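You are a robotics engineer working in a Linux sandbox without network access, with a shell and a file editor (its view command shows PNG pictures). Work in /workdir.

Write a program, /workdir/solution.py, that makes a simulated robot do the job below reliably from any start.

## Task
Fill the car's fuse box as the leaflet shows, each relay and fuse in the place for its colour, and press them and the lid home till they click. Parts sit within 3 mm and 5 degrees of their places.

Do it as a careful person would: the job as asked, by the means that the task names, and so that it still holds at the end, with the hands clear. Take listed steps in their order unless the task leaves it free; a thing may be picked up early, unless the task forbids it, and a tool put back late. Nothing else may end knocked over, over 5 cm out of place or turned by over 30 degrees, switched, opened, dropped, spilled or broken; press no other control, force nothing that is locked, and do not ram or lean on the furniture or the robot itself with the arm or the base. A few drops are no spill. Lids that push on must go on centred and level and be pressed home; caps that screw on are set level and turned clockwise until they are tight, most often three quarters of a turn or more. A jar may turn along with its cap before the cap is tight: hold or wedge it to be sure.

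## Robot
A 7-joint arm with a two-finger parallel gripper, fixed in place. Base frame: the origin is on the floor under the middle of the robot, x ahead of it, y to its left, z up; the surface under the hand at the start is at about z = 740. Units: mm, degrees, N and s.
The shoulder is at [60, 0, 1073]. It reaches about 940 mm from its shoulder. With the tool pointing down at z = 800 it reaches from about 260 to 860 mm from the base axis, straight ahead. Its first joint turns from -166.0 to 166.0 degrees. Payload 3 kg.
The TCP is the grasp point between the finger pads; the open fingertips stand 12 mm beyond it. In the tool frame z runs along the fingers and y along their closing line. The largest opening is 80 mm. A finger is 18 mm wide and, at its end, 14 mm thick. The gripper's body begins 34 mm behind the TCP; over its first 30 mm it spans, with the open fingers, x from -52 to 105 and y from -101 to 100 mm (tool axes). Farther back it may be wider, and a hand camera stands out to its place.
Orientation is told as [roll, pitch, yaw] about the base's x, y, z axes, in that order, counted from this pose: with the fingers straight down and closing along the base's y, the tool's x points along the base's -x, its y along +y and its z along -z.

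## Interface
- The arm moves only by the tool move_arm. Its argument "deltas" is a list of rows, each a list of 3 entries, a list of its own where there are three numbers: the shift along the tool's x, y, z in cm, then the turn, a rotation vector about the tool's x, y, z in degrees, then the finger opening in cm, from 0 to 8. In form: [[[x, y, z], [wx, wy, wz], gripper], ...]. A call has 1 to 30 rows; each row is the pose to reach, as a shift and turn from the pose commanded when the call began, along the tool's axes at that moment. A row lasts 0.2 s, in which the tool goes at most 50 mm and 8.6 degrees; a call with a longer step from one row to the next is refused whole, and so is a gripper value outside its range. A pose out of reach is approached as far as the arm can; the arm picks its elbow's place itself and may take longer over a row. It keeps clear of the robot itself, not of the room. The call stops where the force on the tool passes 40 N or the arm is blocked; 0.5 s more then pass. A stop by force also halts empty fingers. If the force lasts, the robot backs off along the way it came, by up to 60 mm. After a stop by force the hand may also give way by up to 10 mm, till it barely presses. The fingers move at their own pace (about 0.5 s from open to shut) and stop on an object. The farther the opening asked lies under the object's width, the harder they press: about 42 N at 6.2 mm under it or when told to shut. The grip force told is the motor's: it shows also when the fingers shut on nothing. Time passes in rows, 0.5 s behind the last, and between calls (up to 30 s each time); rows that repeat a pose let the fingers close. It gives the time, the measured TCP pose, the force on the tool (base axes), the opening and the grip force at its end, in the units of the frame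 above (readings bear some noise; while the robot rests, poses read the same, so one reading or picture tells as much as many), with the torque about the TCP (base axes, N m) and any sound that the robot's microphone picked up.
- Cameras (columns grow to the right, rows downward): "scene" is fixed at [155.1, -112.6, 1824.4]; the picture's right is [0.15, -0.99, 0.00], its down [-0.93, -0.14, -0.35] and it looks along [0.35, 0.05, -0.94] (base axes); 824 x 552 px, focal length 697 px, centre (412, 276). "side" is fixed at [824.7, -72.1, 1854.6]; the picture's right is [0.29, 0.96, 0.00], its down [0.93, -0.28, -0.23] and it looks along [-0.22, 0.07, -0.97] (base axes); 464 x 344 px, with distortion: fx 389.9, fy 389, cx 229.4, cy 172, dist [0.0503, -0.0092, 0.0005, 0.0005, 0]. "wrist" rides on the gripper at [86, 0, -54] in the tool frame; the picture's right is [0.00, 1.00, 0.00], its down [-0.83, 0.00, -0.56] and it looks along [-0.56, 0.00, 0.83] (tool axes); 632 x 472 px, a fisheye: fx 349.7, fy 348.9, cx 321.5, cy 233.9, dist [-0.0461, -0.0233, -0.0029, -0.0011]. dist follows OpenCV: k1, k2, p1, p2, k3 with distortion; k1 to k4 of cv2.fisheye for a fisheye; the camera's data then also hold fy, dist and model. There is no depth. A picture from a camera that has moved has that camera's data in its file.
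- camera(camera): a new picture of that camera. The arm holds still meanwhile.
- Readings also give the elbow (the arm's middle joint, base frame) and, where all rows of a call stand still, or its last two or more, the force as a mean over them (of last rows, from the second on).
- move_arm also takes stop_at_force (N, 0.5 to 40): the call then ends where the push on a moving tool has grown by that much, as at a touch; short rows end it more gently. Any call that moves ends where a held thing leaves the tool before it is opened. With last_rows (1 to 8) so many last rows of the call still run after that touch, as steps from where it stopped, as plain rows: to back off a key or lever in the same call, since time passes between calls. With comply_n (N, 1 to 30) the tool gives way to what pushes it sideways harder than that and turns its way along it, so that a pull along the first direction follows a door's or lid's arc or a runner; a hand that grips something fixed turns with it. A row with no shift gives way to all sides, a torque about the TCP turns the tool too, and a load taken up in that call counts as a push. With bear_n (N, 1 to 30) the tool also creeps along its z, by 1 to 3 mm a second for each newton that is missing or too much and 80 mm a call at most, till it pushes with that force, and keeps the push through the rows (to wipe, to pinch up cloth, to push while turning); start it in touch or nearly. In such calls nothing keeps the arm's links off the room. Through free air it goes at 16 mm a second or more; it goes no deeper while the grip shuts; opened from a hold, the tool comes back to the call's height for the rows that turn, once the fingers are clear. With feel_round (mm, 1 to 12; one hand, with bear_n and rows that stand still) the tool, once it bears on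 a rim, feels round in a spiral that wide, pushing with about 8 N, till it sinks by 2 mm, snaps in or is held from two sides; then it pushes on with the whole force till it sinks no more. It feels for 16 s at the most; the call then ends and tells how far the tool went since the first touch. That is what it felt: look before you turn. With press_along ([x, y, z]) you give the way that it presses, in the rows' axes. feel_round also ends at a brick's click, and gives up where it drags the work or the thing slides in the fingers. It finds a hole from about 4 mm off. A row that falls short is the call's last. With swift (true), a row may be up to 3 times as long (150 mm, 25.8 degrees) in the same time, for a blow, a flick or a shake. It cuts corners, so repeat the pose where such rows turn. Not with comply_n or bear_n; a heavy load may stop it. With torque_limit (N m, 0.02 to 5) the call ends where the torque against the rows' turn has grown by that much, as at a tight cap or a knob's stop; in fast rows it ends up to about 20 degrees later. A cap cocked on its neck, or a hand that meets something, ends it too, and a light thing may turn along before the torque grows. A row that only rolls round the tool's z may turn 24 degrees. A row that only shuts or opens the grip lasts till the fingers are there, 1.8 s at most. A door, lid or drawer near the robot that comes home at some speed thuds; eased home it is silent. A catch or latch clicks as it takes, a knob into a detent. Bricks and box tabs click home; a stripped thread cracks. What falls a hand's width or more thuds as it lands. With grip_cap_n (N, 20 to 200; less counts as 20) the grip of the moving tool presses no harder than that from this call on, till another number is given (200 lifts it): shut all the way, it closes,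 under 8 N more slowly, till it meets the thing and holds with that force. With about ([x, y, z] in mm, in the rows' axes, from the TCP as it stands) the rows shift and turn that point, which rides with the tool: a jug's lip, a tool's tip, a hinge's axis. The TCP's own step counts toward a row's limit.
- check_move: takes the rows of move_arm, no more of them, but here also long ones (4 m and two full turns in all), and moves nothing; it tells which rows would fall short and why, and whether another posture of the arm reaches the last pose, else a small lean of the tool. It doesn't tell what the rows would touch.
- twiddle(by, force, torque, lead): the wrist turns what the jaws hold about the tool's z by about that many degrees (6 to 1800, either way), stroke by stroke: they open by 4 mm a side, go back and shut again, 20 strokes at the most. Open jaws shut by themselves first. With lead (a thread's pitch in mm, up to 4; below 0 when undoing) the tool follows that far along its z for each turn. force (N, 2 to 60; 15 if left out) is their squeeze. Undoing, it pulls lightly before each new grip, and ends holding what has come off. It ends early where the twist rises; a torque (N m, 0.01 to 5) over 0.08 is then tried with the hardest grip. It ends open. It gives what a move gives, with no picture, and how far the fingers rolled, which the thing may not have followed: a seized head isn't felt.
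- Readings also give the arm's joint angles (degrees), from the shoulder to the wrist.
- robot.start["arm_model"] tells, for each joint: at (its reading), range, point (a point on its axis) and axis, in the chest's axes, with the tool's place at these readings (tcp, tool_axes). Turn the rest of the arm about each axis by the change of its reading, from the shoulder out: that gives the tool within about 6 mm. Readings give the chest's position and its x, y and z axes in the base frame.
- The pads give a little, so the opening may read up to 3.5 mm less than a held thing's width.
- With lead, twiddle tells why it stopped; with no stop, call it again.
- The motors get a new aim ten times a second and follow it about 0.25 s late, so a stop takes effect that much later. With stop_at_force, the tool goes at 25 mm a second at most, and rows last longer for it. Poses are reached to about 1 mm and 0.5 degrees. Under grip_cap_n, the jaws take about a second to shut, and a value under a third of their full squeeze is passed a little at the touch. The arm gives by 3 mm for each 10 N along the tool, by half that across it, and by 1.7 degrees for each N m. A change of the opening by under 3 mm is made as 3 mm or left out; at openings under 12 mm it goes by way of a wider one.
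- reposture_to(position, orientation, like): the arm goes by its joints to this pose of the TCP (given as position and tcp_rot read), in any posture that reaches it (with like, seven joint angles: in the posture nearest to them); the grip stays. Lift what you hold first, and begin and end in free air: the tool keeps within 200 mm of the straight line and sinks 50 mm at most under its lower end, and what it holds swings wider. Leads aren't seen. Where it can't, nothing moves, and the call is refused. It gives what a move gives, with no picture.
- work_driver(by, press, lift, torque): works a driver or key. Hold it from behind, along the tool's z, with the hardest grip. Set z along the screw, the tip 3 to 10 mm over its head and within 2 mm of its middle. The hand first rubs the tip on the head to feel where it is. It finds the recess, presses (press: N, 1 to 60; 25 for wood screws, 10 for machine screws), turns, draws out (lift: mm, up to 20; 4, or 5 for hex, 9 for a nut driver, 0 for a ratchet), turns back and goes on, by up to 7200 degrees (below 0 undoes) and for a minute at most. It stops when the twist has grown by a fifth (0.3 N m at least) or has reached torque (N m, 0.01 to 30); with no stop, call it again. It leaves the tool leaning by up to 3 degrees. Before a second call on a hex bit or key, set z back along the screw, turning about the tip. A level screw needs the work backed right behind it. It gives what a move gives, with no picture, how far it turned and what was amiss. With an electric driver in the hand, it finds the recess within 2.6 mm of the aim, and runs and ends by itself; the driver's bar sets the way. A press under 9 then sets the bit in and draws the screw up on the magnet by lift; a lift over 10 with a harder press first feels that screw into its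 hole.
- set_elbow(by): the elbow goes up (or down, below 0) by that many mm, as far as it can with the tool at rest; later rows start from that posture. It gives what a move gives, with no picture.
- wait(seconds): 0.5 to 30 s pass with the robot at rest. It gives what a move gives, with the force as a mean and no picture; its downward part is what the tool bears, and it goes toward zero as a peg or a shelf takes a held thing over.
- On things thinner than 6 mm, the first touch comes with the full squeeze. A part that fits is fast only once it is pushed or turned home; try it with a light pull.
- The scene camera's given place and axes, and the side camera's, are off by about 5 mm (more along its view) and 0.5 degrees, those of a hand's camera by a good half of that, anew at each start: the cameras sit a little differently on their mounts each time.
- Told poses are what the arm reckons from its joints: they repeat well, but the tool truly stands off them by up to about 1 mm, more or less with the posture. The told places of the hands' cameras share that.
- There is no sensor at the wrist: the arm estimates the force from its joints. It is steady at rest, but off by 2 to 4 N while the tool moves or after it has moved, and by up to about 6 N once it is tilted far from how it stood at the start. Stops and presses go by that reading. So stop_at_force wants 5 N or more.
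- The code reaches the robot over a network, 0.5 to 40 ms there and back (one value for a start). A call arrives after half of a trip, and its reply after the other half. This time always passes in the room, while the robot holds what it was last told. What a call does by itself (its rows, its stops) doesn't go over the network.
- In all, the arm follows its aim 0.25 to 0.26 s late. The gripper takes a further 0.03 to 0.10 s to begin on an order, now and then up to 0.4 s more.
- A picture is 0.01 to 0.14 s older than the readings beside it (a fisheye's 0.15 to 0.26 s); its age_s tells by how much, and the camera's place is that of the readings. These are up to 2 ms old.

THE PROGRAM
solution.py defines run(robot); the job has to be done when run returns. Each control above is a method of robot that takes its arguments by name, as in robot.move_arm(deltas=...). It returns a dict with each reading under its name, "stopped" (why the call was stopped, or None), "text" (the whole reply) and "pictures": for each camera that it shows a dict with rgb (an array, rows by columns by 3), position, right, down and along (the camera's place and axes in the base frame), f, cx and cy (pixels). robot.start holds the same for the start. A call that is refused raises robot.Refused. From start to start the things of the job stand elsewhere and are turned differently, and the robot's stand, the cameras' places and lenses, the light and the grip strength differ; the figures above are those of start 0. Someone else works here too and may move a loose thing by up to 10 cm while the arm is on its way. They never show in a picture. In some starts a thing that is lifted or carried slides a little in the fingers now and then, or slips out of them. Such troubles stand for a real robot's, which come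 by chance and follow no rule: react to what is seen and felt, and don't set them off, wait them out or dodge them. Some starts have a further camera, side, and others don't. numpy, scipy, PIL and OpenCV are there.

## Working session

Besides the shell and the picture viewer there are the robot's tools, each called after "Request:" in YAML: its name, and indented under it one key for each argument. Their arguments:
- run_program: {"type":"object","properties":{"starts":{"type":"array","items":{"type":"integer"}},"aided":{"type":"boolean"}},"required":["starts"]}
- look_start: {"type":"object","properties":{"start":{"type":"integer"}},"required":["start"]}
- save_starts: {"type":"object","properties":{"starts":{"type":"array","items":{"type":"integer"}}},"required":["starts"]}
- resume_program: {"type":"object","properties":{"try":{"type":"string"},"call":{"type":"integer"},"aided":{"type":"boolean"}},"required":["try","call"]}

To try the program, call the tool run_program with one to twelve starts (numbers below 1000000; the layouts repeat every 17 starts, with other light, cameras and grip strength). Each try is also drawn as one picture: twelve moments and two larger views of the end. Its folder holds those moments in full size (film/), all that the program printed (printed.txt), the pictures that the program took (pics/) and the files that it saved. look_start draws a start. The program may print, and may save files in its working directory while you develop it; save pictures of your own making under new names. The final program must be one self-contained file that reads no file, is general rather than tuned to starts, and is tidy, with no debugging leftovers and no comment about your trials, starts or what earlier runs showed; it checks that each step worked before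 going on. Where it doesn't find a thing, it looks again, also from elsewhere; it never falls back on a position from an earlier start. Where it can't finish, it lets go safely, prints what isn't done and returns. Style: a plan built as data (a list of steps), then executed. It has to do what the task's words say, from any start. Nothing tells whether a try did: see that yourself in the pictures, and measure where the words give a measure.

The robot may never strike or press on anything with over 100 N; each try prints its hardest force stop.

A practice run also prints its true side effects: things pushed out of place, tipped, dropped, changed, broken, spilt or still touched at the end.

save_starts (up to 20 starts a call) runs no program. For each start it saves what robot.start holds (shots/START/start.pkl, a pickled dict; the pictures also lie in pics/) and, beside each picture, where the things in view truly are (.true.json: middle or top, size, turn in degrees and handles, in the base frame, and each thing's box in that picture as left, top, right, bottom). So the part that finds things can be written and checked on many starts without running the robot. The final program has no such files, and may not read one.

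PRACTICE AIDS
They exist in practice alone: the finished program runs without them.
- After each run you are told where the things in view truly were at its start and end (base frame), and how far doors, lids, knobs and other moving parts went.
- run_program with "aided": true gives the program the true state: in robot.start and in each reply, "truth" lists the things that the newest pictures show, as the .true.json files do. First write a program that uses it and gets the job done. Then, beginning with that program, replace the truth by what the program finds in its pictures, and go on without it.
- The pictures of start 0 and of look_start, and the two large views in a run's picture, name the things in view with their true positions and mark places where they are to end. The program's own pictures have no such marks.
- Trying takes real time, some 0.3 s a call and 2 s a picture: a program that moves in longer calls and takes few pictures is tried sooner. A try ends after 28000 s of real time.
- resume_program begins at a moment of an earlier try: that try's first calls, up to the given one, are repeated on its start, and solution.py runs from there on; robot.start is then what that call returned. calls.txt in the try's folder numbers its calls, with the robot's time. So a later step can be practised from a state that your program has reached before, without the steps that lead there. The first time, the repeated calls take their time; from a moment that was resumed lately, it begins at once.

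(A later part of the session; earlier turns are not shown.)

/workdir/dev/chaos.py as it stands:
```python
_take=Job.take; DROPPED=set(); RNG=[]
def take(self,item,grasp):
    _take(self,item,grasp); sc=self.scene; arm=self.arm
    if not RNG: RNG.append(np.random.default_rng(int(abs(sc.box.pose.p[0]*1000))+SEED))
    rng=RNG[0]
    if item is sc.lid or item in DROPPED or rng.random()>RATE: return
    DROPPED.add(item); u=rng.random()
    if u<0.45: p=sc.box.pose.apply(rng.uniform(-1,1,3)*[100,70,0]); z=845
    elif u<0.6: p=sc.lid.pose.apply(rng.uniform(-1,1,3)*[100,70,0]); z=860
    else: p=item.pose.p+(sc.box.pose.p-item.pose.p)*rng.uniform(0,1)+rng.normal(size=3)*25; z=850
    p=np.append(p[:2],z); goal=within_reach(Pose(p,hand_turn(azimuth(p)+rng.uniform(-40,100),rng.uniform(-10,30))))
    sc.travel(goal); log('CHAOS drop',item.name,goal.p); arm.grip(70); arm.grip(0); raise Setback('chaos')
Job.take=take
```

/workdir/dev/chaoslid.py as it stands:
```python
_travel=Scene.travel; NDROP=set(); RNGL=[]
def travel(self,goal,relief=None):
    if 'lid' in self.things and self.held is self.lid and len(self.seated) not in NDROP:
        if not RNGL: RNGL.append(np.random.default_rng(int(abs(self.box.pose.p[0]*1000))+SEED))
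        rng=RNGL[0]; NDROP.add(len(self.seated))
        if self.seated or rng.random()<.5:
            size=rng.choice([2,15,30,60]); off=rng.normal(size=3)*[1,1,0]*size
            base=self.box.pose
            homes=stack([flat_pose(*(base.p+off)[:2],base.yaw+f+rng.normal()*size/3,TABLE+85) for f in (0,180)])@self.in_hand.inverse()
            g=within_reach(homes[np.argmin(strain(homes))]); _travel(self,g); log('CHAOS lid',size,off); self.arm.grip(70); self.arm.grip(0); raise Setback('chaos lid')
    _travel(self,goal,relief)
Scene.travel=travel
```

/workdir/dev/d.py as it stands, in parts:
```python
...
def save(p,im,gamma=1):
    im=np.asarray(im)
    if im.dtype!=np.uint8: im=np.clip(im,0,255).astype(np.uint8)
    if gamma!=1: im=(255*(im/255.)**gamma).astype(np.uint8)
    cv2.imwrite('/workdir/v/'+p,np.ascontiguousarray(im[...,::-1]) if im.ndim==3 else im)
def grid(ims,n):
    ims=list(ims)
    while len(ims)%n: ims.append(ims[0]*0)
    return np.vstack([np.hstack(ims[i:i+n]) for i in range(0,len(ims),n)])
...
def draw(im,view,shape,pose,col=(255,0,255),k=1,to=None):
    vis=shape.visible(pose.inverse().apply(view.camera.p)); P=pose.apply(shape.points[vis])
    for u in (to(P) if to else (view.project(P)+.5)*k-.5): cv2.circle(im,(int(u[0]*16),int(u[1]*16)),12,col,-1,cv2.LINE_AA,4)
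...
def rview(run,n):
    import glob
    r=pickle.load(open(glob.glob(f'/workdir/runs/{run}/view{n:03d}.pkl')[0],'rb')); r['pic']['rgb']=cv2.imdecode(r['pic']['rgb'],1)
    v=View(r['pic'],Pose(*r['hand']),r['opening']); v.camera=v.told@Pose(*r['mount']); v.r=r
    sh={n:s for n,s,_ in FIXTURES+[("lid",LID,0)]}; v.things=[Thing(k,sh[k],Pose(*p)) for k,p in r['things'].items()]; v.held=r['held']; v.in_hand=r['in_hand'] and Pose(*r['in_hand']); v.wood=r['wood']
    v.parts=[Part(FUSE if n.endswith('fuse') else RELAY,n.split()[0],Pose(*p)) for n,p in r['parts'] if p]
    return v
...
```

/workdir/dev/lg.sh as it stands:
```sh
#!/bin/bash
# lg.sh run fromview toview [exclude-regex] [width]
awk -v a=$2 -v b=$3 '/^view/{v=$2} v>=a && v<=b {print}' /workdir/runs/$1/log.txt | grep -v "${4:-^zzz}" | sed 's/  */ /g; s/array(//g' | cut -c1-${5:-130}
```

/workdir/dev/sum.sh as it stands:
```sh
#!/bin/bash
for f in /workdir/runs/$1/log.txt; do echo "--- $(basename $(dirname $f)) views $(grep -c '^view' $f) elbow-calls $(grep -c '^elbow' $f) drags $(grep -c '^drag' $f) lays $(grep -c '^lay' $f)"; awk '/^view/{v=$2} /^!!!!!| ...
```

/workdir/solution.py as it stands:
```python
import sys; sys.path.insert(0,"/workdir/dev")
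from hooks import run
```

```bash
cd /workdir; dev/sum.sh '033_*' 135 200 | grep -v "chaos \[\|not where it had been" | cut -c1-150
```

```text
--- 033_start17 views 231 elbow-calls 0 drags 2 lays 13
13: chaos lid [596.6 6.5 888. ] [-0.6 -0.2 0.4] -45.0
43: the lid is not where it was [530.6 453.3 846.6] [-1. 0. -0.1] 17.43
67: the arm stopped on its way (stopped in row 4: the force on the tool passed its limit at 40 N (the readings are from after the stop)
130: the yellow fuse is not near its last place [530.8 -4.8 941.7] [-1.4 -1.7 -0.9] 2.26
179: the arm stopped on its way (stopped in row 24: the held thing left the tool; the commanded pose is now the measured one) [369.9 49
212: chaos lid [565.2 18.8 886.6] [ 0.9 -2. 0.5] 35.68
--- 033_start18 views 273 elbow-calls 0 drags 2 lays 13
13: chaos lid [501.3 468.2 888.1] [1.4 0.9 0.6] 34.77
168: no yellow fuse is to be seen [493.3 372.3 839.6] [ 0.2 0.9 -3.4] -17.94
186: the yellow fuse did not click [516.7 380.7 831.4] [-1.1 2.2 -1.6] -20.38
190: the fingers missed the red fuse [472.7 569.2 754.2] [ 1.2 0.4 -0.3] 30.59
222: the fingers missed the orange fuse [393.2 358.7 790.8] [ 1.1 0.9 -0.8] -4.0
239: chaos lid [493.9 396. 888.7] [ 0.9 1.1 -1.6] -19.64
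255: the arm stopped on its way (stopped in row 5: the held thing left the tool; the commanded pose is now the measured one) [502.3 401
--- 033_start20 views 192 elbow-calls 0 drags 4 lays 11
79: the fingers missed the orange fuse [638.7 -75.8 820.5] [-0.9 -1.6 -3.7] 21.41
81: the fingers missed the orange fuse [636.2 -70.8 821.1] [-2. -2.3 -3.9] 25.13
109: the arm stopped on its way (stopped in row 4: the held thing left the tool; the commanded pose is now the measured one) [612.3 57.
174: chaos lid [ 613. -139.8 888. ] [-0.8 0. 0.8] -1.05
--- 033_start24 views 247 elbow-calls 0 drags 5 lays 15
13: chaos lid [664. 68.8 886.8] [-1.1 -1.7 -0.1] -38.27
148: there is no way to get at the green fuse [640.8 151.5 881.7] [-1. -1.4 1.6] 14.62
150: there is no way to get at the green fuse [643.2 136.1 911.9] [-1. -3.8 1.9] 43.97
165: the hand met something beside the yellow fuse [617.4 217.6 762.9] [-2.4 -1. 2.4] -31.61
167: the hand met something beside the yellow fuse [617.5 220. 764.3] [-1.7 0.1 3.4] -13.27
229: chaos lid [668.9 70.4 887. ] [ 0.3 -1.7 -0.1] 30.48
--- 033_start27 views 197 elbow-calls 0 drags 1 lays 14
13: chaos lid [ 605.5 -127. 888.9] [ 0.9 -0.4 -0.8] -66.78
179: chaos lid [ 614.7 -111. 887.8] [ 0.8 -1.1 -0.4] 10.08
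--- 033_start30 views 514 elbow-calls 0 drags 0 lays 10
13: chaos lid [508.3 445.4 886.8] [-1.6 -0.6 -0.3] -34.93
149: chaos lid [532. 473.3 886.3] [-1.2 -0.9 -1. ] 47.22
163: the lid's handle is out of reach [ 598.6 354.8 1074.7] [0.9 0.4 0.2] 1.99
177: the lid's handle is out of reach [ 547.1 366.4 1026.8] [ 0.4 -0.4 -0.4] -13.04
191: the lid's handle is out of reach [ 547.2 366.5 1026.8] [ 0.4 -0.9 -1.2] -10.03
205: the lid's handle is out of reach [ 552.3 473.6 1001.6] [ 1.1 -2.3 -1.3] -11.23
219: the lid's handle is out of reach [ 547.3 366.6 1026.5] [-0.1 0.6 1.2] -7.42
233: the lid's handle is out of reach [ 547.1 367.3 1025.7] [-0.1 1.3 -1.8] -7.95
247: the lid's handle is out of reach [ 552.8 474.3 1001.6] [-0.7 -0.9 -0.2] 13.28
261: the lid's handle is out of reach [ 547.5 367. 1026.7] [ 0. 0.3 -1.2] -12.15
275: the lid's handle is out of reach [ 547.6 367.1 1026. ] [ 0.7 0.4 -0.7] -6.71
289: the lid's handle is out of reach [ 552.2 474.8 1001.8] [-1.4 -1. -0.5] 14.87
303: the lid's handle is out of reach [ 547.3 367.7 1026.7] [ 1.1 -0.1 -0.1] -12.3
317: the lid's handle is out of reach [ 547.2 367.3 1026.2] [-0.1 0.3 -0.9] -8.28
331: the lid's handle is out of reach [ 552. 475.3 1121.4] [ 0.2 0.1 -1.5] -9.42
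345: the lid's handle is out of reach [ 547.2 368. 1026.5] [ 0.9 0.7 -1.7] -16.3
359: the lid's handle is out of reach [ 547.3 367.8 1025.6] [1.6 1.1 0.4] -10.21
373: the lid's handle is out of reach [ 552.3 475.8 1001.6] [ 0.2 -1.2 -1.4] 1.0
387: the lid's handle is out of reach [ 547.9 368.5 1026. ] [ 0.6 0.8 -0.5] -10.77
401: the lid's handle is out of reach [ 547.7 368.3 1025.7] [ 0.7 0.1 -0.9] -11.16
415: the lid's handle is out of reach [ 552.6 475.5 1001.6] [-0.2 -0.9 -1.4] -0.47
429: the lid's handle is out of reach [ 547.6 368.2 1026.1] [ 0.3 -1.4 0. ] -11.62
443: the lid's handle is out of reach [ 547.2 368.3 1025.5] [ 1.5 -0.6 -0.3] -8.56
457: the lid's handle is out of reach [ 552.3 476.1 1001.2] [ 1.5 -0.6 -0.7] -0.82
471: the lid's handle is out of reach [ 547.3 368.5 1026.1] [ 0. -0.3 0.1] -12.21
485: the lid's handle is out of reach [ 547.3 368.5 1025.5] [-0.6 -1.7 -0.8] -10.05
499: the lid's handle is out of reach [ 552.4 476.6 1001.3] [-1.2 -1.6 -1.1] -11.05
```

```bash
cd /workdir; dev/lg.sh 033_start17 41 43 'push' 150; echo; dev/lg.sh 033_start17 64 69 'push' 170; grep -n "40 N\|force" runs/033_start18/calls.txt runs/033_start20/calls.txt | head -5 | cut -c1-250; for s in 18 20; do grep -n "passed its limit" runs/033_start$s/log.txt | cut -c1-200; done; dev/lg.sh 033_start20 77 83 'push\|^check' 150
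```

```text
view 41 [524.4 470.4 846. ] [15. 0. -0.] t 274.5 elbow 12 q [ 50 36 -5 101 4 43 28] [-0. 43. 30.]
check fuse stand 263 0.79 [-0.59 0.6 0. ] -0.11
check lid 253 0.47 [-0.57 0.14 0. ] -0.11
measure white relay 2 0.68 [524.06 469.88 749.56] [-0.21 0.47 -0.91] [-1. -0. -0.]
 touch 8 12.14 [-0.7 -0.8 -1. ]
 touch 9 12.14 [-1.2 -1.2 -0.4]
drag white relay 2.2 [ 6.84 -18.79 0. ] [45. 0. 0.] short 12.14
 dragged [ 7.1 -17.9 2.9] [-1.6 3.5 6.7] None
view 42 [527.7 459.8 866. ] [119. -0. 0.] t 300.2 elbow -39 q [ 30 34 16 103 -12 45 -67] [ 0. 44. -74.]
view 43 [530.6 453.3 846.6] [-0. 0. 0.] t 305.1 elbow 17 q [ 50 35 -7 103 6 42 40] [ 0. 42. 44.]
check fuse stand 246 0.7 [0.53 0.16 0. ] 0.18
check lid 297 0.13 [-0.07 -1.63 0. ] 0.83
!!!!! the lid is not where it was [530.6 453.3 846.6] [-1. 0. -0.1] 17.43


view 64 [514.2 35.7 854.3] [150. -0. -0.] t 499.6 elbow -11 q [ -8 9 12 146 -4 26 -143] [ 1. 26. -146.]
 held black relay 0.69 [-0.15 -0.58 8.46] [-0.83 -0.58 -0.25] [-0.21 0.67 -0.24] 0.0
view 65 [635.7 54.6 829.6] [90. -1. -0.] t 505.2 elbow 0 q [ 5 27 0 121 1 32 -86] [ 1. 32. -86.]
check box 303 0.59 [ 0.83 -0.71 0. ] -0.18
 box 0.63 [-0.15 0.19 0.03] [-0.4 0.25 0.01]
 held black relay 0.65 [ 0.08 0.15 10.58] [0.23 0.73 2.13] [ 0.04 -0.72 -0.3 ] 0.06
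insert black relay [90. -1. -0.] [636.65 54.13 806.41]
 press [0.15 0.47 2.39] [-0.7 0.1 12. ] 27.3 ['snap'] None
===== press the blue relay home
view 66 [ 726.7 -128.7 869.3] [164. -0. -0.] t 530.0 elbow -29 q [ -22 37 12 96 -9 48 -169] [ 0. 47. -175.]
view 67 [ 732.8 -130.7 831.8] [67. 0. 0.] t 534.3 elbow 17 q [ -6 42 -6 94 6 45 -82] [ 0. 45. -78.]
check box 915 0.58 [-0.07 0.98 0. ] -0.02
check relay stand 342 0.65 [-0.37 0.12 0. ] -0.1
measure blue relay 2 0.71 [ 735.91 -128.13 754.07] [ 0.05 0.8 -0.18] [-0.94 0. -0.35]
!!!!! the arm stopped on its way (stopped in row 4: the force on the tool passed its limit at 40 N (the readings are from after the stop); the commanded pose is now the m

view 68 [ 739.2 -122.8 870. ] [64. 0. 0.] t 542.9 elbow 16 q [ -5 38 -6 93 5 49 -78] [ 0. 49. -75.]
view 69 [ 730.1 -143.5 827.7] [-112. 30. -0.] t 550.1 elbow 44 q [ -3 44 -18 93 54 55 59] [41. 49. 65.]
check box 1058 0.58 [-0.02 -0.23 0. ] -0.02
check relay stand 167 0.67 [0.45 0.21 0. ] 0.2
measure blue relay 2 0.7 [ 735.89 -127.95 753.98] [-0.01 0.19 -0.09] [-0.94 -0.02 -0.33]
 touch 8 18.31 [-0.4 0.1 -2. ]
 touch 9 5.61 [-0.7 -0.8 -0.8]
take blue relay 200.0 0.52 [-112. 30. 0.] short 0.0 off [ 0.01 -0.34 0.21] width 28.46
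 width 27.5 [-1.8 -2. 0.2]
CHAOS drop blue relay [639.57 -13.11 850. ]
!!!!! chaos [640.1 -13.8 851. ] [-1.9 -1.9 -0.3] 4.95

618:  press [4.63 2.46 0.  ] [1.7 3.8 0.4] 28.2 [] stopped in row 2: the force on the tool passed its limit at 40 N (the readings are from after the stop); the commanded pose is now the measured one
376:  dragged [24.6 -1.   2.7] [ 1.  -0.3 -0.5] stopped in row 8: the force on the tool passed its limit at 40 N (the readings are from after the stop); the commanded pose is now the measured one
view 77 [ 320.6 -380.8 854.8] [-90. 84. -0.] t 891.3 elbow 45 q [-55 56 -16 83 34 127 10] [ 27. 122. 18.]
measure orange fuse 2 0.65 [ 322.7 -347.58 792.28] [ 1.52 -0.45 -1.02] [-1. -0. 0.]
take orange fuse 200.0 0.8 [-91. 84. 0.] short 0.0 off [-0.37 -0.39 -0.28] width 29.0
 width 28.5 [ 1.1 -2.3 -0.5]
CHAOS drop orange fuse [641.68 -79.59 845. ]
!!!!! chaos [640.9 -79. 845.7] [-0.4 -1.2 -1.7] 9.96

view 78 [648.2 -82.6 914.6] [-33. 0. -0.] t 916.7 elbow 12 q [ -1 20 -7 117 4 44 22] [ 0. 44. 25.]
view 79 [638.6 -67.9 897.6] [105. 32. 8.] t 922.2 elbow 0 q [ 1 21 0 119 -46 50 -73] [-46. 49. -73.]
measure orange fuse 2 0.46 [638.53 -83.82 811.41] [-4.59 -3.87 13.41] [-0.98 0.06 0.21]
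take orange fuse 200.0 0.92 [90. 66. 4.] short 0.0 off [-0.42 -0.62 -0.4 ] width 29.0
 width 0.0 [-1.1 -1.5 -3.6]
!!!!! the fingers missed the orange fuse [638.7 -75.8 820.5] [-0.9 -1.6 -3.7] 21.41

view 80 [638.5 -76.2 927.8] [87. 0. 0.] t 942.6 elbow -12 q [-16 17 8 119 -4 44 -92] [ -1. 44. -94.]
view 81 [642.3 -50.7 874.5] [90. 84. 4.] t 946.8 elbow 24 q [ 23 44 -9 104 -69 89 -37] [-73. 94. -36.]
measure orange fuse 2 0.52 [636.13 -81.78 811.01] [-2.39 2.04 -0.4 ] [-1. -0. -0.]
take orange fuse 200.0 1.87 [90. 78. 0.] short 0.0 off [ 0.07 0.72 -0.01] width 29.0
 width 0.0 [-2. -2.4 -4. ]
!!!!! the fingers missed the orange fuse [636.2 -70.8 821.1] [-2. -2.3 -3.9] 25.13

view 82 [591.5 -70.1 951.8] [-13. -15. -0.] t 968.0 elbow 2 q [ -2 3 -5 140 -4 23 9] [-5. 23. 10.]
view 83 [635.8 -65.2 892.6] [90. 30. 0.] t 972.8 elbow 3 q [ 1 21 -2 119 -41 48 -60] [-42. 48. -59.]
measure orange fuse 2 0.43 [636.64 -83.3 807.32] [ 0.5 -1.51 -3.69] [-0.97 -0.11 -0.23]
```

```bash
cd /workdir/dev; export OMP_NUM_THREADS=1 OPENBLAS_NUM_THREADS=1; cat > sheet2.py <<'EOF'
from d import *
ims=[]
for run,n in eval(sys.argv[1]):
    v=rview(run,n); im=(255*(v.rgb/255.)**.8).astype(np.uint8)
    if len(sys.argv)>2:
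        for t in v.things: draw(im,v,t.shape,v.hand@v.in_hand if t.name==v.held else t.pose,(0,255,255))
        for t in v.parts: draw(im,v,t.shape,t.pose,(255,0,255))
    cv2.putText(im,f'{run[-2:]}:{n}',(40,30),0,.8,(255,255,255),2); ims.append(cv2.resize(im,None,fx=.8,fy=.8,interpolation=cv2.INTER_AREA))
save('a.png',grid(ims,3))
EOF
python3 sheet2.py "[('033_start17',43),('033_start17',66),('033_start17',67),('033_start20',78),('033_start20',79),('033_start30',162)]"
```

```text
(no output)
```

View /workdir/v/a.png

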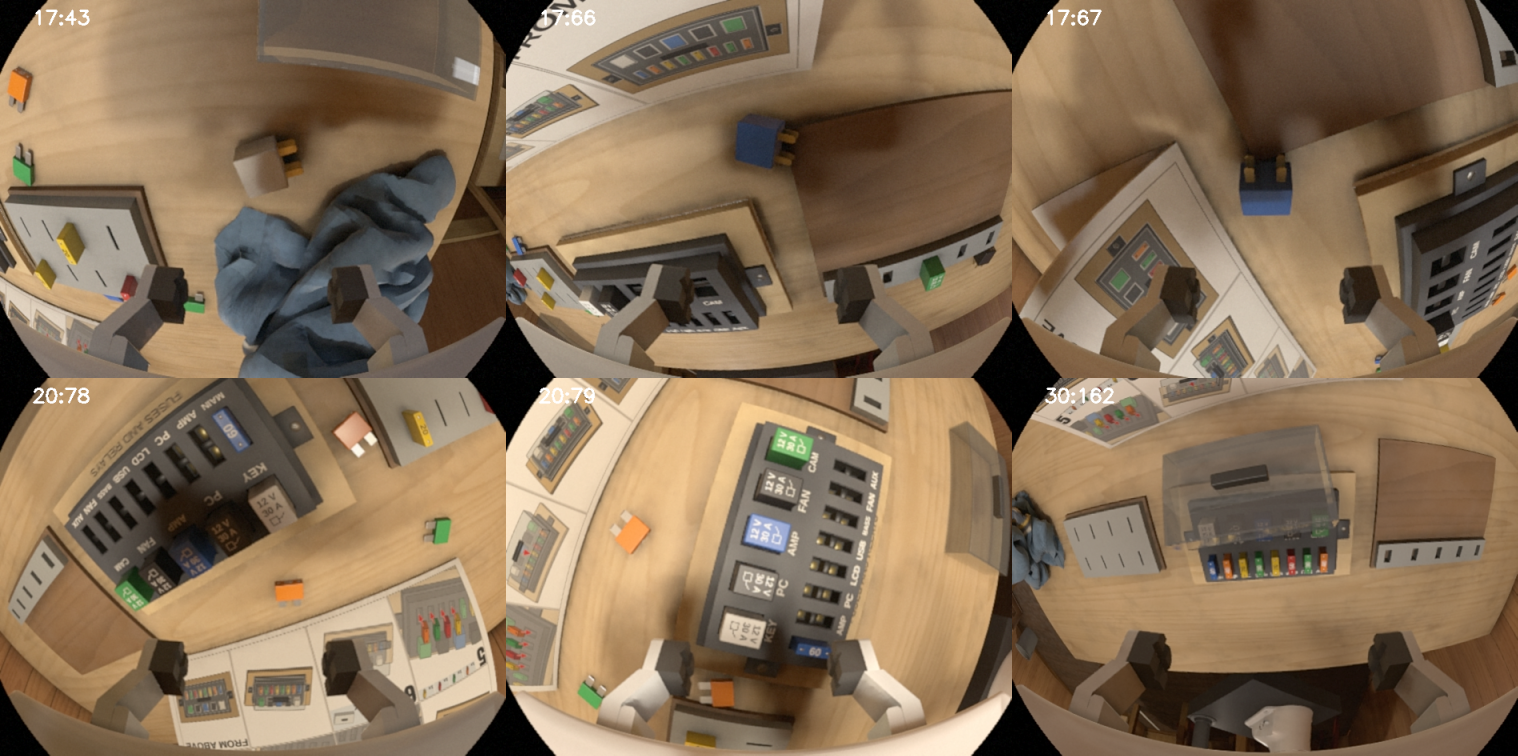

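```bash
cd /workdir; wc -l src/*.py; cat dev/mode.py; ls runs | tail -8; cat dev/build.py
```

```text
    10 src/00_head.py
   134 src/10_geometry.py
   170 src/20_arm.py
    78 src/30_camera.py
   157 src/40_fit.py
   121 src/45_things.py
   196 src/50_parts.py
   227 src/55_survey.py
   100 src/60_space.py
   336 src/65_plans.py
   316 src/70_scene.py
   468 src/80_job.py
  2313 total
SEED=1; RATE=0.4
exec(open('/workdir/dev/chaoslid.py').read())
exec(open('/workdir/dev/chaos.py').read())
032_start28
032_start29
033_start17
033_start18
033_start20
033_start24
033_start27
033_start30
import glob,sys,os,ast,re
os.chdir('/workdir')
parts=[open(f).read().strip('\n') for f in sorted(glob.glob('src/*.py'))]
txt=parts[0]+'\n\n'+'\n\n\n'.join(parts[1:])+'\n'
LOG='''
def log(*items):
    print(*[round(float(x), 2) if isinstance(x, (float, np.floating)) else x for x in items], file=LOG, flush=True)
LOG = open("log.txt", "a")
np.set_printoptions(precision=2, suppress=True, linewidth=200, legacy="1.25")
'''
open('dev/sol.py','w').write(txt+LOG)
drop=set()
for node in ast.walk(ast.parse(txt)):
    if isinstance(node,ast.Expr) and isinstance(node.value,ast.Call) and getattr(node.value.func,'id','')=='log':
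        drop|=set(range(node.lineno,node.end_lineno+1))
final=''.join(l for k,l in enumerate(txt.splitlines(True),1) if k not in drop and not l.rstrip().endswith('# dev'))
compile(final,'final','exec'); open('dev/final.py','w').write(final)
if sys.argv[1:]==['final']: open('solution.py','w').write(final)
if sys.argv[1:]==['dev']: open('solution.py','w').write('import sys; sys.path.insert(0,"/workdir/dev")\nfrom hooks import run\n')
```

```bash
cd /workdir; cat src/00_head.py src/10_geometry.py src/20_arm.py
```

```text
"""Fill a car's fuse box as its leaflet shows and close it with the lid."""
from contextlib import contextmanager, suppress
from copy import copy
from dataclasses import dataclass, replace
from itertools import cycle, product

import cv2
import numpy as np
from scipy import fft, ndimage, optimize
from scipy.spatial.transform import Rotation
# ---------------------------------------------------------------- geometry

TABLE = 740.0
SHOULDER = np.array([60.0, 0.0, 1073.0])
UP = np.array([0.0, 0.0, 1.0])
FINGERS_DOWN = np.diag([-1.0, 1.0, -1.0])


def turn(axis, degrees):
    """Rotation matrix (or a stack of them) about a base axis: 'x', 'y' or 'z'."""
    angle = np.radians(degrees)
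    i, j, k = {"x": (1, 2, 0), "y": (2, 0, 1), "z": (0, 1, 2)}[axis]
    matrix = np.zeros(np.shape(angle) + (3, 3))
    matrix[..., i, i] = matrix[..., j, j] = np.cos(angle)
    matrix[..., j, i] = np.sin(angle)
    matrix[..., i, j] = -np.sin(angle)
    matrix[..., k, k] = 1.0
    return matrix


def spin(vector):
    """Rotation matrix of a rotation vector in degrees."""
    return Rotation.from_rotvec(vector, degrees=True).as_matrix()


def turn_between(first, second):
    """Rotation vector in degrees from one orientation to another, in the axes of the first."""
    return Rotation.from_matrix(np.swapaxes(first, -1, -2) @ second).as_rotvec(degrees=True)


def norm(vector):
    return np.linalg.norm(vector, axis=-1)


def unit(vector):
    return vector / np.maximum(norm(vector), 1e-9)[..., None]


def dot(a, b):
    return np.sum(a * b, axis=-1)


def heading(vector):
    return np.degrees(np.arctan2(vector[..., 1], vector[..., 0]))


def level(degrees):
    """The level unit vector with this heading."""
    return turn("z", degrees)[..., 0]


def wrap(degrees, middle=0.0):
    return (degrees - middle + 180.0) % 360.0 - 180.0 + middle


def azimuth(point):
    return heading(point - SHOULDER)


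def reach(point):
    return norm((point - SHOULDER)[..., :2])


@dataclass(frozen=True)
class Pose:
    """A place and an orientation; both may be stacks."""
    p: np.ndarray
    R: np.ndarray

    def __matmul__(self, other):
        return Pose(self.p + (self.R @ other.p[..., None])[..., 0], self.R @ other.R)

    def __getitem__(self, index):
        return Pose(self.p[index], self.R[index])

    def inverse(self):
        back = np.swapaxes(self.R, -1, -2)
        return Pose(-(back @ self.p[..., None])[..., 0], back)

    def apply(self, points):
        points = np.asarray(points, float)
        return points @ np.swapaxes(self.R, -1, -2) + (self.p if self.p.ndim == 1 else self.p[..., None, :])

    def shifted(self, shift):
        return Pose(self.p + shift, self.R)

    def backed(self, distance):
        return Pose(self.p - distance * self.R[..., 2], self.R)

    def rocked(self, pivot, vector):
        """This pose turned about a point by a rotation vector in degrees, or by a stack of them."""
        R = spin(vector)
        return Pose(pivot + R @ (self.p - pivot), R @ self.R)

    @property
    def yaw(self):
        return heading(self.R[..., 0])


def stack(poses):
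    return Pose(np.array([pose.p for pose in poses]), np.array([pose.R for pose in poses]))


def flat_pose(x, y, yaw, z=TABLE):
    return Pose(np.array([x, y, z], float), turn("z", yaw))


def hand_turn(yaw, pitch=0.0, roll=0.0):
    """Tool orientation; a positive pitch lifts the camera's side of the hand."""
    return turn("z", yaw) @ turn("x", roll) @ turn("y", pitch) @ FINGERS_DOWN


def hand_angles(R):
    """Yaw, pitch and roll that hand_turn makes this orientation of."""
    yaw, roll, pitch = Rotation.from_matrix(R @ FINGERS_DOWN).as_euler("ZXY", degrees=True).T
    return yaw, pitch, roll


def corners(low, high):
    return np.array(list(product(*zip(low, high))), float)


def entry(origins, rays, low, high):
    """How far along each ray it enters an upright block; infinite where it misses."""
    inverse = 1 / np.where(np.abs(rays) < 1e-9, 1e-9, rays)
    first, second = (low - origins) * inverse, (high - origins) * inverse
    near, far = np.minimum(first, second).max(axis=-1), np.maximum(first, second).min(axis=-1)
    return np.where((near < far) & (far > 0), near, np.inf)


def block(size, x=0.0, y=0.0, z=0.0):
    """Low and high corner of a block whose underside has its middle at x, y, z."""
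    half = np.array([size[0] / 2, size[1] / 2, 0.0])
    return np.array([x, y, z]) - half, np.array([x, y, z + size[2]]) + half
# ---------------------------------------------------------------- the arm

UPPER_ARM, FOREARM, ELBOW_OFFSET, WRIST_OFFSET, HAND_LENGTH = 316.0, 384.0, 82.5, 88.0, 207.4


class Setback(Exception):
    """A step went otherwise than planned; it may be tried again after a new look."""


class Moved(Setback):
    """The table is no longer as it was seen."""


class Stuck(Setback):
    """No move has been found that would bring the step forward."""


class Missing(Moved, Stuck):
    """A look over the whole table has not shown what is needed."""


@dataclass
class Posture:
    """The arm with its elbow up: the wrist's place, the stretch to spare and the angles from the forearm on."""
    wrist: np.ndarray
    slack: np.ndarray
    angles: np.ndarray
    settled: np.ndarray


def posture(pose):
    """The angles are the forearm's heading and dip and the three joints of the wrist."""
    upper, fore = np.hypot(UPPER_ARM, ELBOW_OFFSET), np.hypot(FOREARM, ELBOW_OFFSET)
    along = pose.R[..., 2]
    flange = pose.p - HAND_LENGTH * along
    forearm = level(azimuth(flange))
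    for _ in range(6):
        offset = unit(forearm - dot(forearm, along)[..., None] * along)
        wrist = flange - WRIST_OFFSET * offset
        span, bearing = norm(wrist - SHOULDER), azimuth(wrist)
        cosine = np.clip((span ** 2 + fore ** 2 - upper ** 2) / (2 * span * fore), -1, 1)
        dip = np.arccos(cosine) + np.arctan2(ELBOW_OFFSET, FOREARM) - np.arcsin((wrist[..., 2] - SHOULDER[2]) / span)
        forearm = np.cos(dip)[..., None] * level(bearing) - np.sin(dip)[..., None] * UP
    left = level(bearing + 90)
    twist = np.degrees(np.arctan2(dot(along, left), dot(along, np.cross(left, forearm))))
    bend = np.degrees(np.arccos(np.clip(dot(forearm, along), -1, 1)))
    last = wrap(np.degrees(np.arctan2(dot(forearm, pose.R[..., 1]), -dot(forearm, pose.R[..., 0]))), -45.0)
    settled = dot(unit(forearm - dot(forearm, along)[..., None] * along), offset) > 0.995
    return Posture(wrist, upper + fore - span, np.stack([bearing, np.degrees(dip), twist, bend, last], axis=-1), settled)


def strain(hands):
    """A cost for poses near the limits of the arm; infinite beyond them."""
    arm = posture(hands)
    twist, bend, last = np.abs(arm.angles[..., 2]), arm.angles[..., 3], np.abs(arm.angles[..., 4] + 45)
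    cost = 0.02 * np.maximum(0, 25 - arm.slack) + 0.01 * np.maximum(0, last - 125) + 0.015 * np.maximum(0, twist - 100)
    within = (arm.slack > 5) & (arm.slack < 470) & (twist < 155) & (bend > 12) & (bend < 165) & (last < 155)
    return np.where(within & arm.settled, cost, np.inf)


def within_reach(poses):
    """The poses, drawn toward the robot as far as need be."""
    return poses.shifted(-1.1 * np.maximum(0, 4 - posture(poses).slack)[..., None] * level(azimuth(poses.p)))


def sweep(start, goal):
    """Poses of a swing round the robot, both ends included, in which the wrist's joints turn evenly."""
    first, last = (np.array([reach(pose.p), azimuth(pose.p), pose.p[2], *posture(pose).angles]) for pose in (start, goal))
    r, bearing, z, *angles = np.linspace(first, last, 400).T
    places = SHOULDER + r[:, None] * level(bearing)
    places[:, 2] = z
    R = np.eye(3)
    for axis, angle in zip("zyxyxy", angles + [90.0]):
        R = R @ turn(axis, angle)
    steps = np.maximum(norm(np.diff(places, axis=0)) / 32, norm(turn_between(R[:-1], R[1:])) / 6.8)
    progress = np.append(0, np.cumsum(steps + 1e-6))
    rows = np.rint(np.interp(np.linspace(0, progress[-1], int(progress[-1]) + 2), progress, np.arange(400)))
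    return Pose(places, R)[rows.astype(int)]


def straight(start, goal, step=30.0):
    """Poses along the straight way from the start to the goal."""
    rotation = turn_between(start.R, goal.R)
    count = int(max(1, np.ceil(norm(goal.p - start.p) / step), np.ceil(norm(rotation) / 7.5)))
    return [Pose(start.p + (goal.p - start.p) * k, start.R @ spin(rotation * k))
            for k in np.arange(1, count + 1) / count]


def ramp(needs, slope):
    """The lowest profile over these needs that changes by no more than slope from row to row."""
    rows = np.arange(len(needs))
    return np.max(needs - slope * np.abs(rows[:, None] - rows), axis=1)


class Arm:
    """Moves the tool and keeps track of the pose that was commanded."""

    def __init__(self, robot):
        self.robot = robot
        self.reading = robot.start
        self.aim = self.pose
        self.opening, self.squeeze = 80.0, 200.0
        self.sounds = []

    @property
    def pose(self):
        told = Rotation.from_euler("xyz", self.reading["tcp_rot"], degrees=True).as_matrix()
        return Pose(np.array(self.reading["position"], float), told @ FINGERS_DOWN)

    @property
    def force(self):
        return np.array(self.reading["wrist_force"], float)

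    @property
    def torque(self):
        return np.array(self.reading["wrist_torque"], float)

    @property
    def width(self):
        return float(self.reading["grip_width"])

    def _rows(self, poses):
        return [[(self.aim.R.T @ (pose.p - self.aim.p) / 10).tolist(),
                 turn_between(self.aim.R, pose.R).tolist(), self.opening / 10] for pose in poses]

    def follow(self, poses, **options):
        """Run through the poses, one to a row; False if the robot stopped on the way."""
        while poses:
            count = 1
            while (count < min(30, len(poses))
                   and norm(turn_between(self.aim.R, poses[count].R)) < 165):
                count += 1
            batch, poses = poses[:count], poses[count:]
            self.reading = self.robot.move_arm(deltas=self._rows(batch), **options)
            if self.reading.get("heard"):
                self.sounds.append(str(self.reading["heard"]))
            if self.reading["stopped"] or any(key.startswith("out of reach") for key in self.reading):
                if not self.reading["stopped"]:  # dev
                    log("reach", [(k, v) for k, v in self.reading.items() if k.startswith("out of")], self.reading["joint angles"], posture(batch[-1]).angles.round())
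                self.aim = self.pose
                return False
            self.aim = batch[-1]
        return True

    def line(self, goal, step=30.0, **options):
        return self.follow(straight(self.aim, goal, step), **options)

    def settle(self, goal, tolerance=0.25):
        """Bring the measured pose onto the goal, which the arm alone misses by a millimetre."""
        for _ in range(5):
            miss, askew = goal.p - self.pose.p, turn_between(self.pose.R, goal.R)
            if norm(miss[:2]) < tolerance and abs(miss[2]) < 2 * tolerance and norm(askew) < 0.5:
                break
            if not self.line(Pose(self.aim.p + 0.8 * miss, self.aim.R @ spin(0.7 * askew))):
                return False
        return True

    @property
    def elbow_drift(self):
        """How far the elbow has strayed to a side of the upright plane through shoulder and wrist."""
        return dot(self.reading["elbow"] - SHOULDER, level(azimuth(posture(self.pose).wrist) + 90))

    def raise_elbow(self):
        if abs(self.elbow_drift) > 50:
            with suppress(self.robot.Refused):
                self.reading = self.robot.set_elbow(by=300)

    def grip(self, opening, squeeze=200.0):
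        self.opening, self.squeeze = float(np.clip(opening, 0, 80)), squeeze
        self.follow([self.aim] * (2 if squeeze > 100 else 8), grip_cap_n=squeeze)
```

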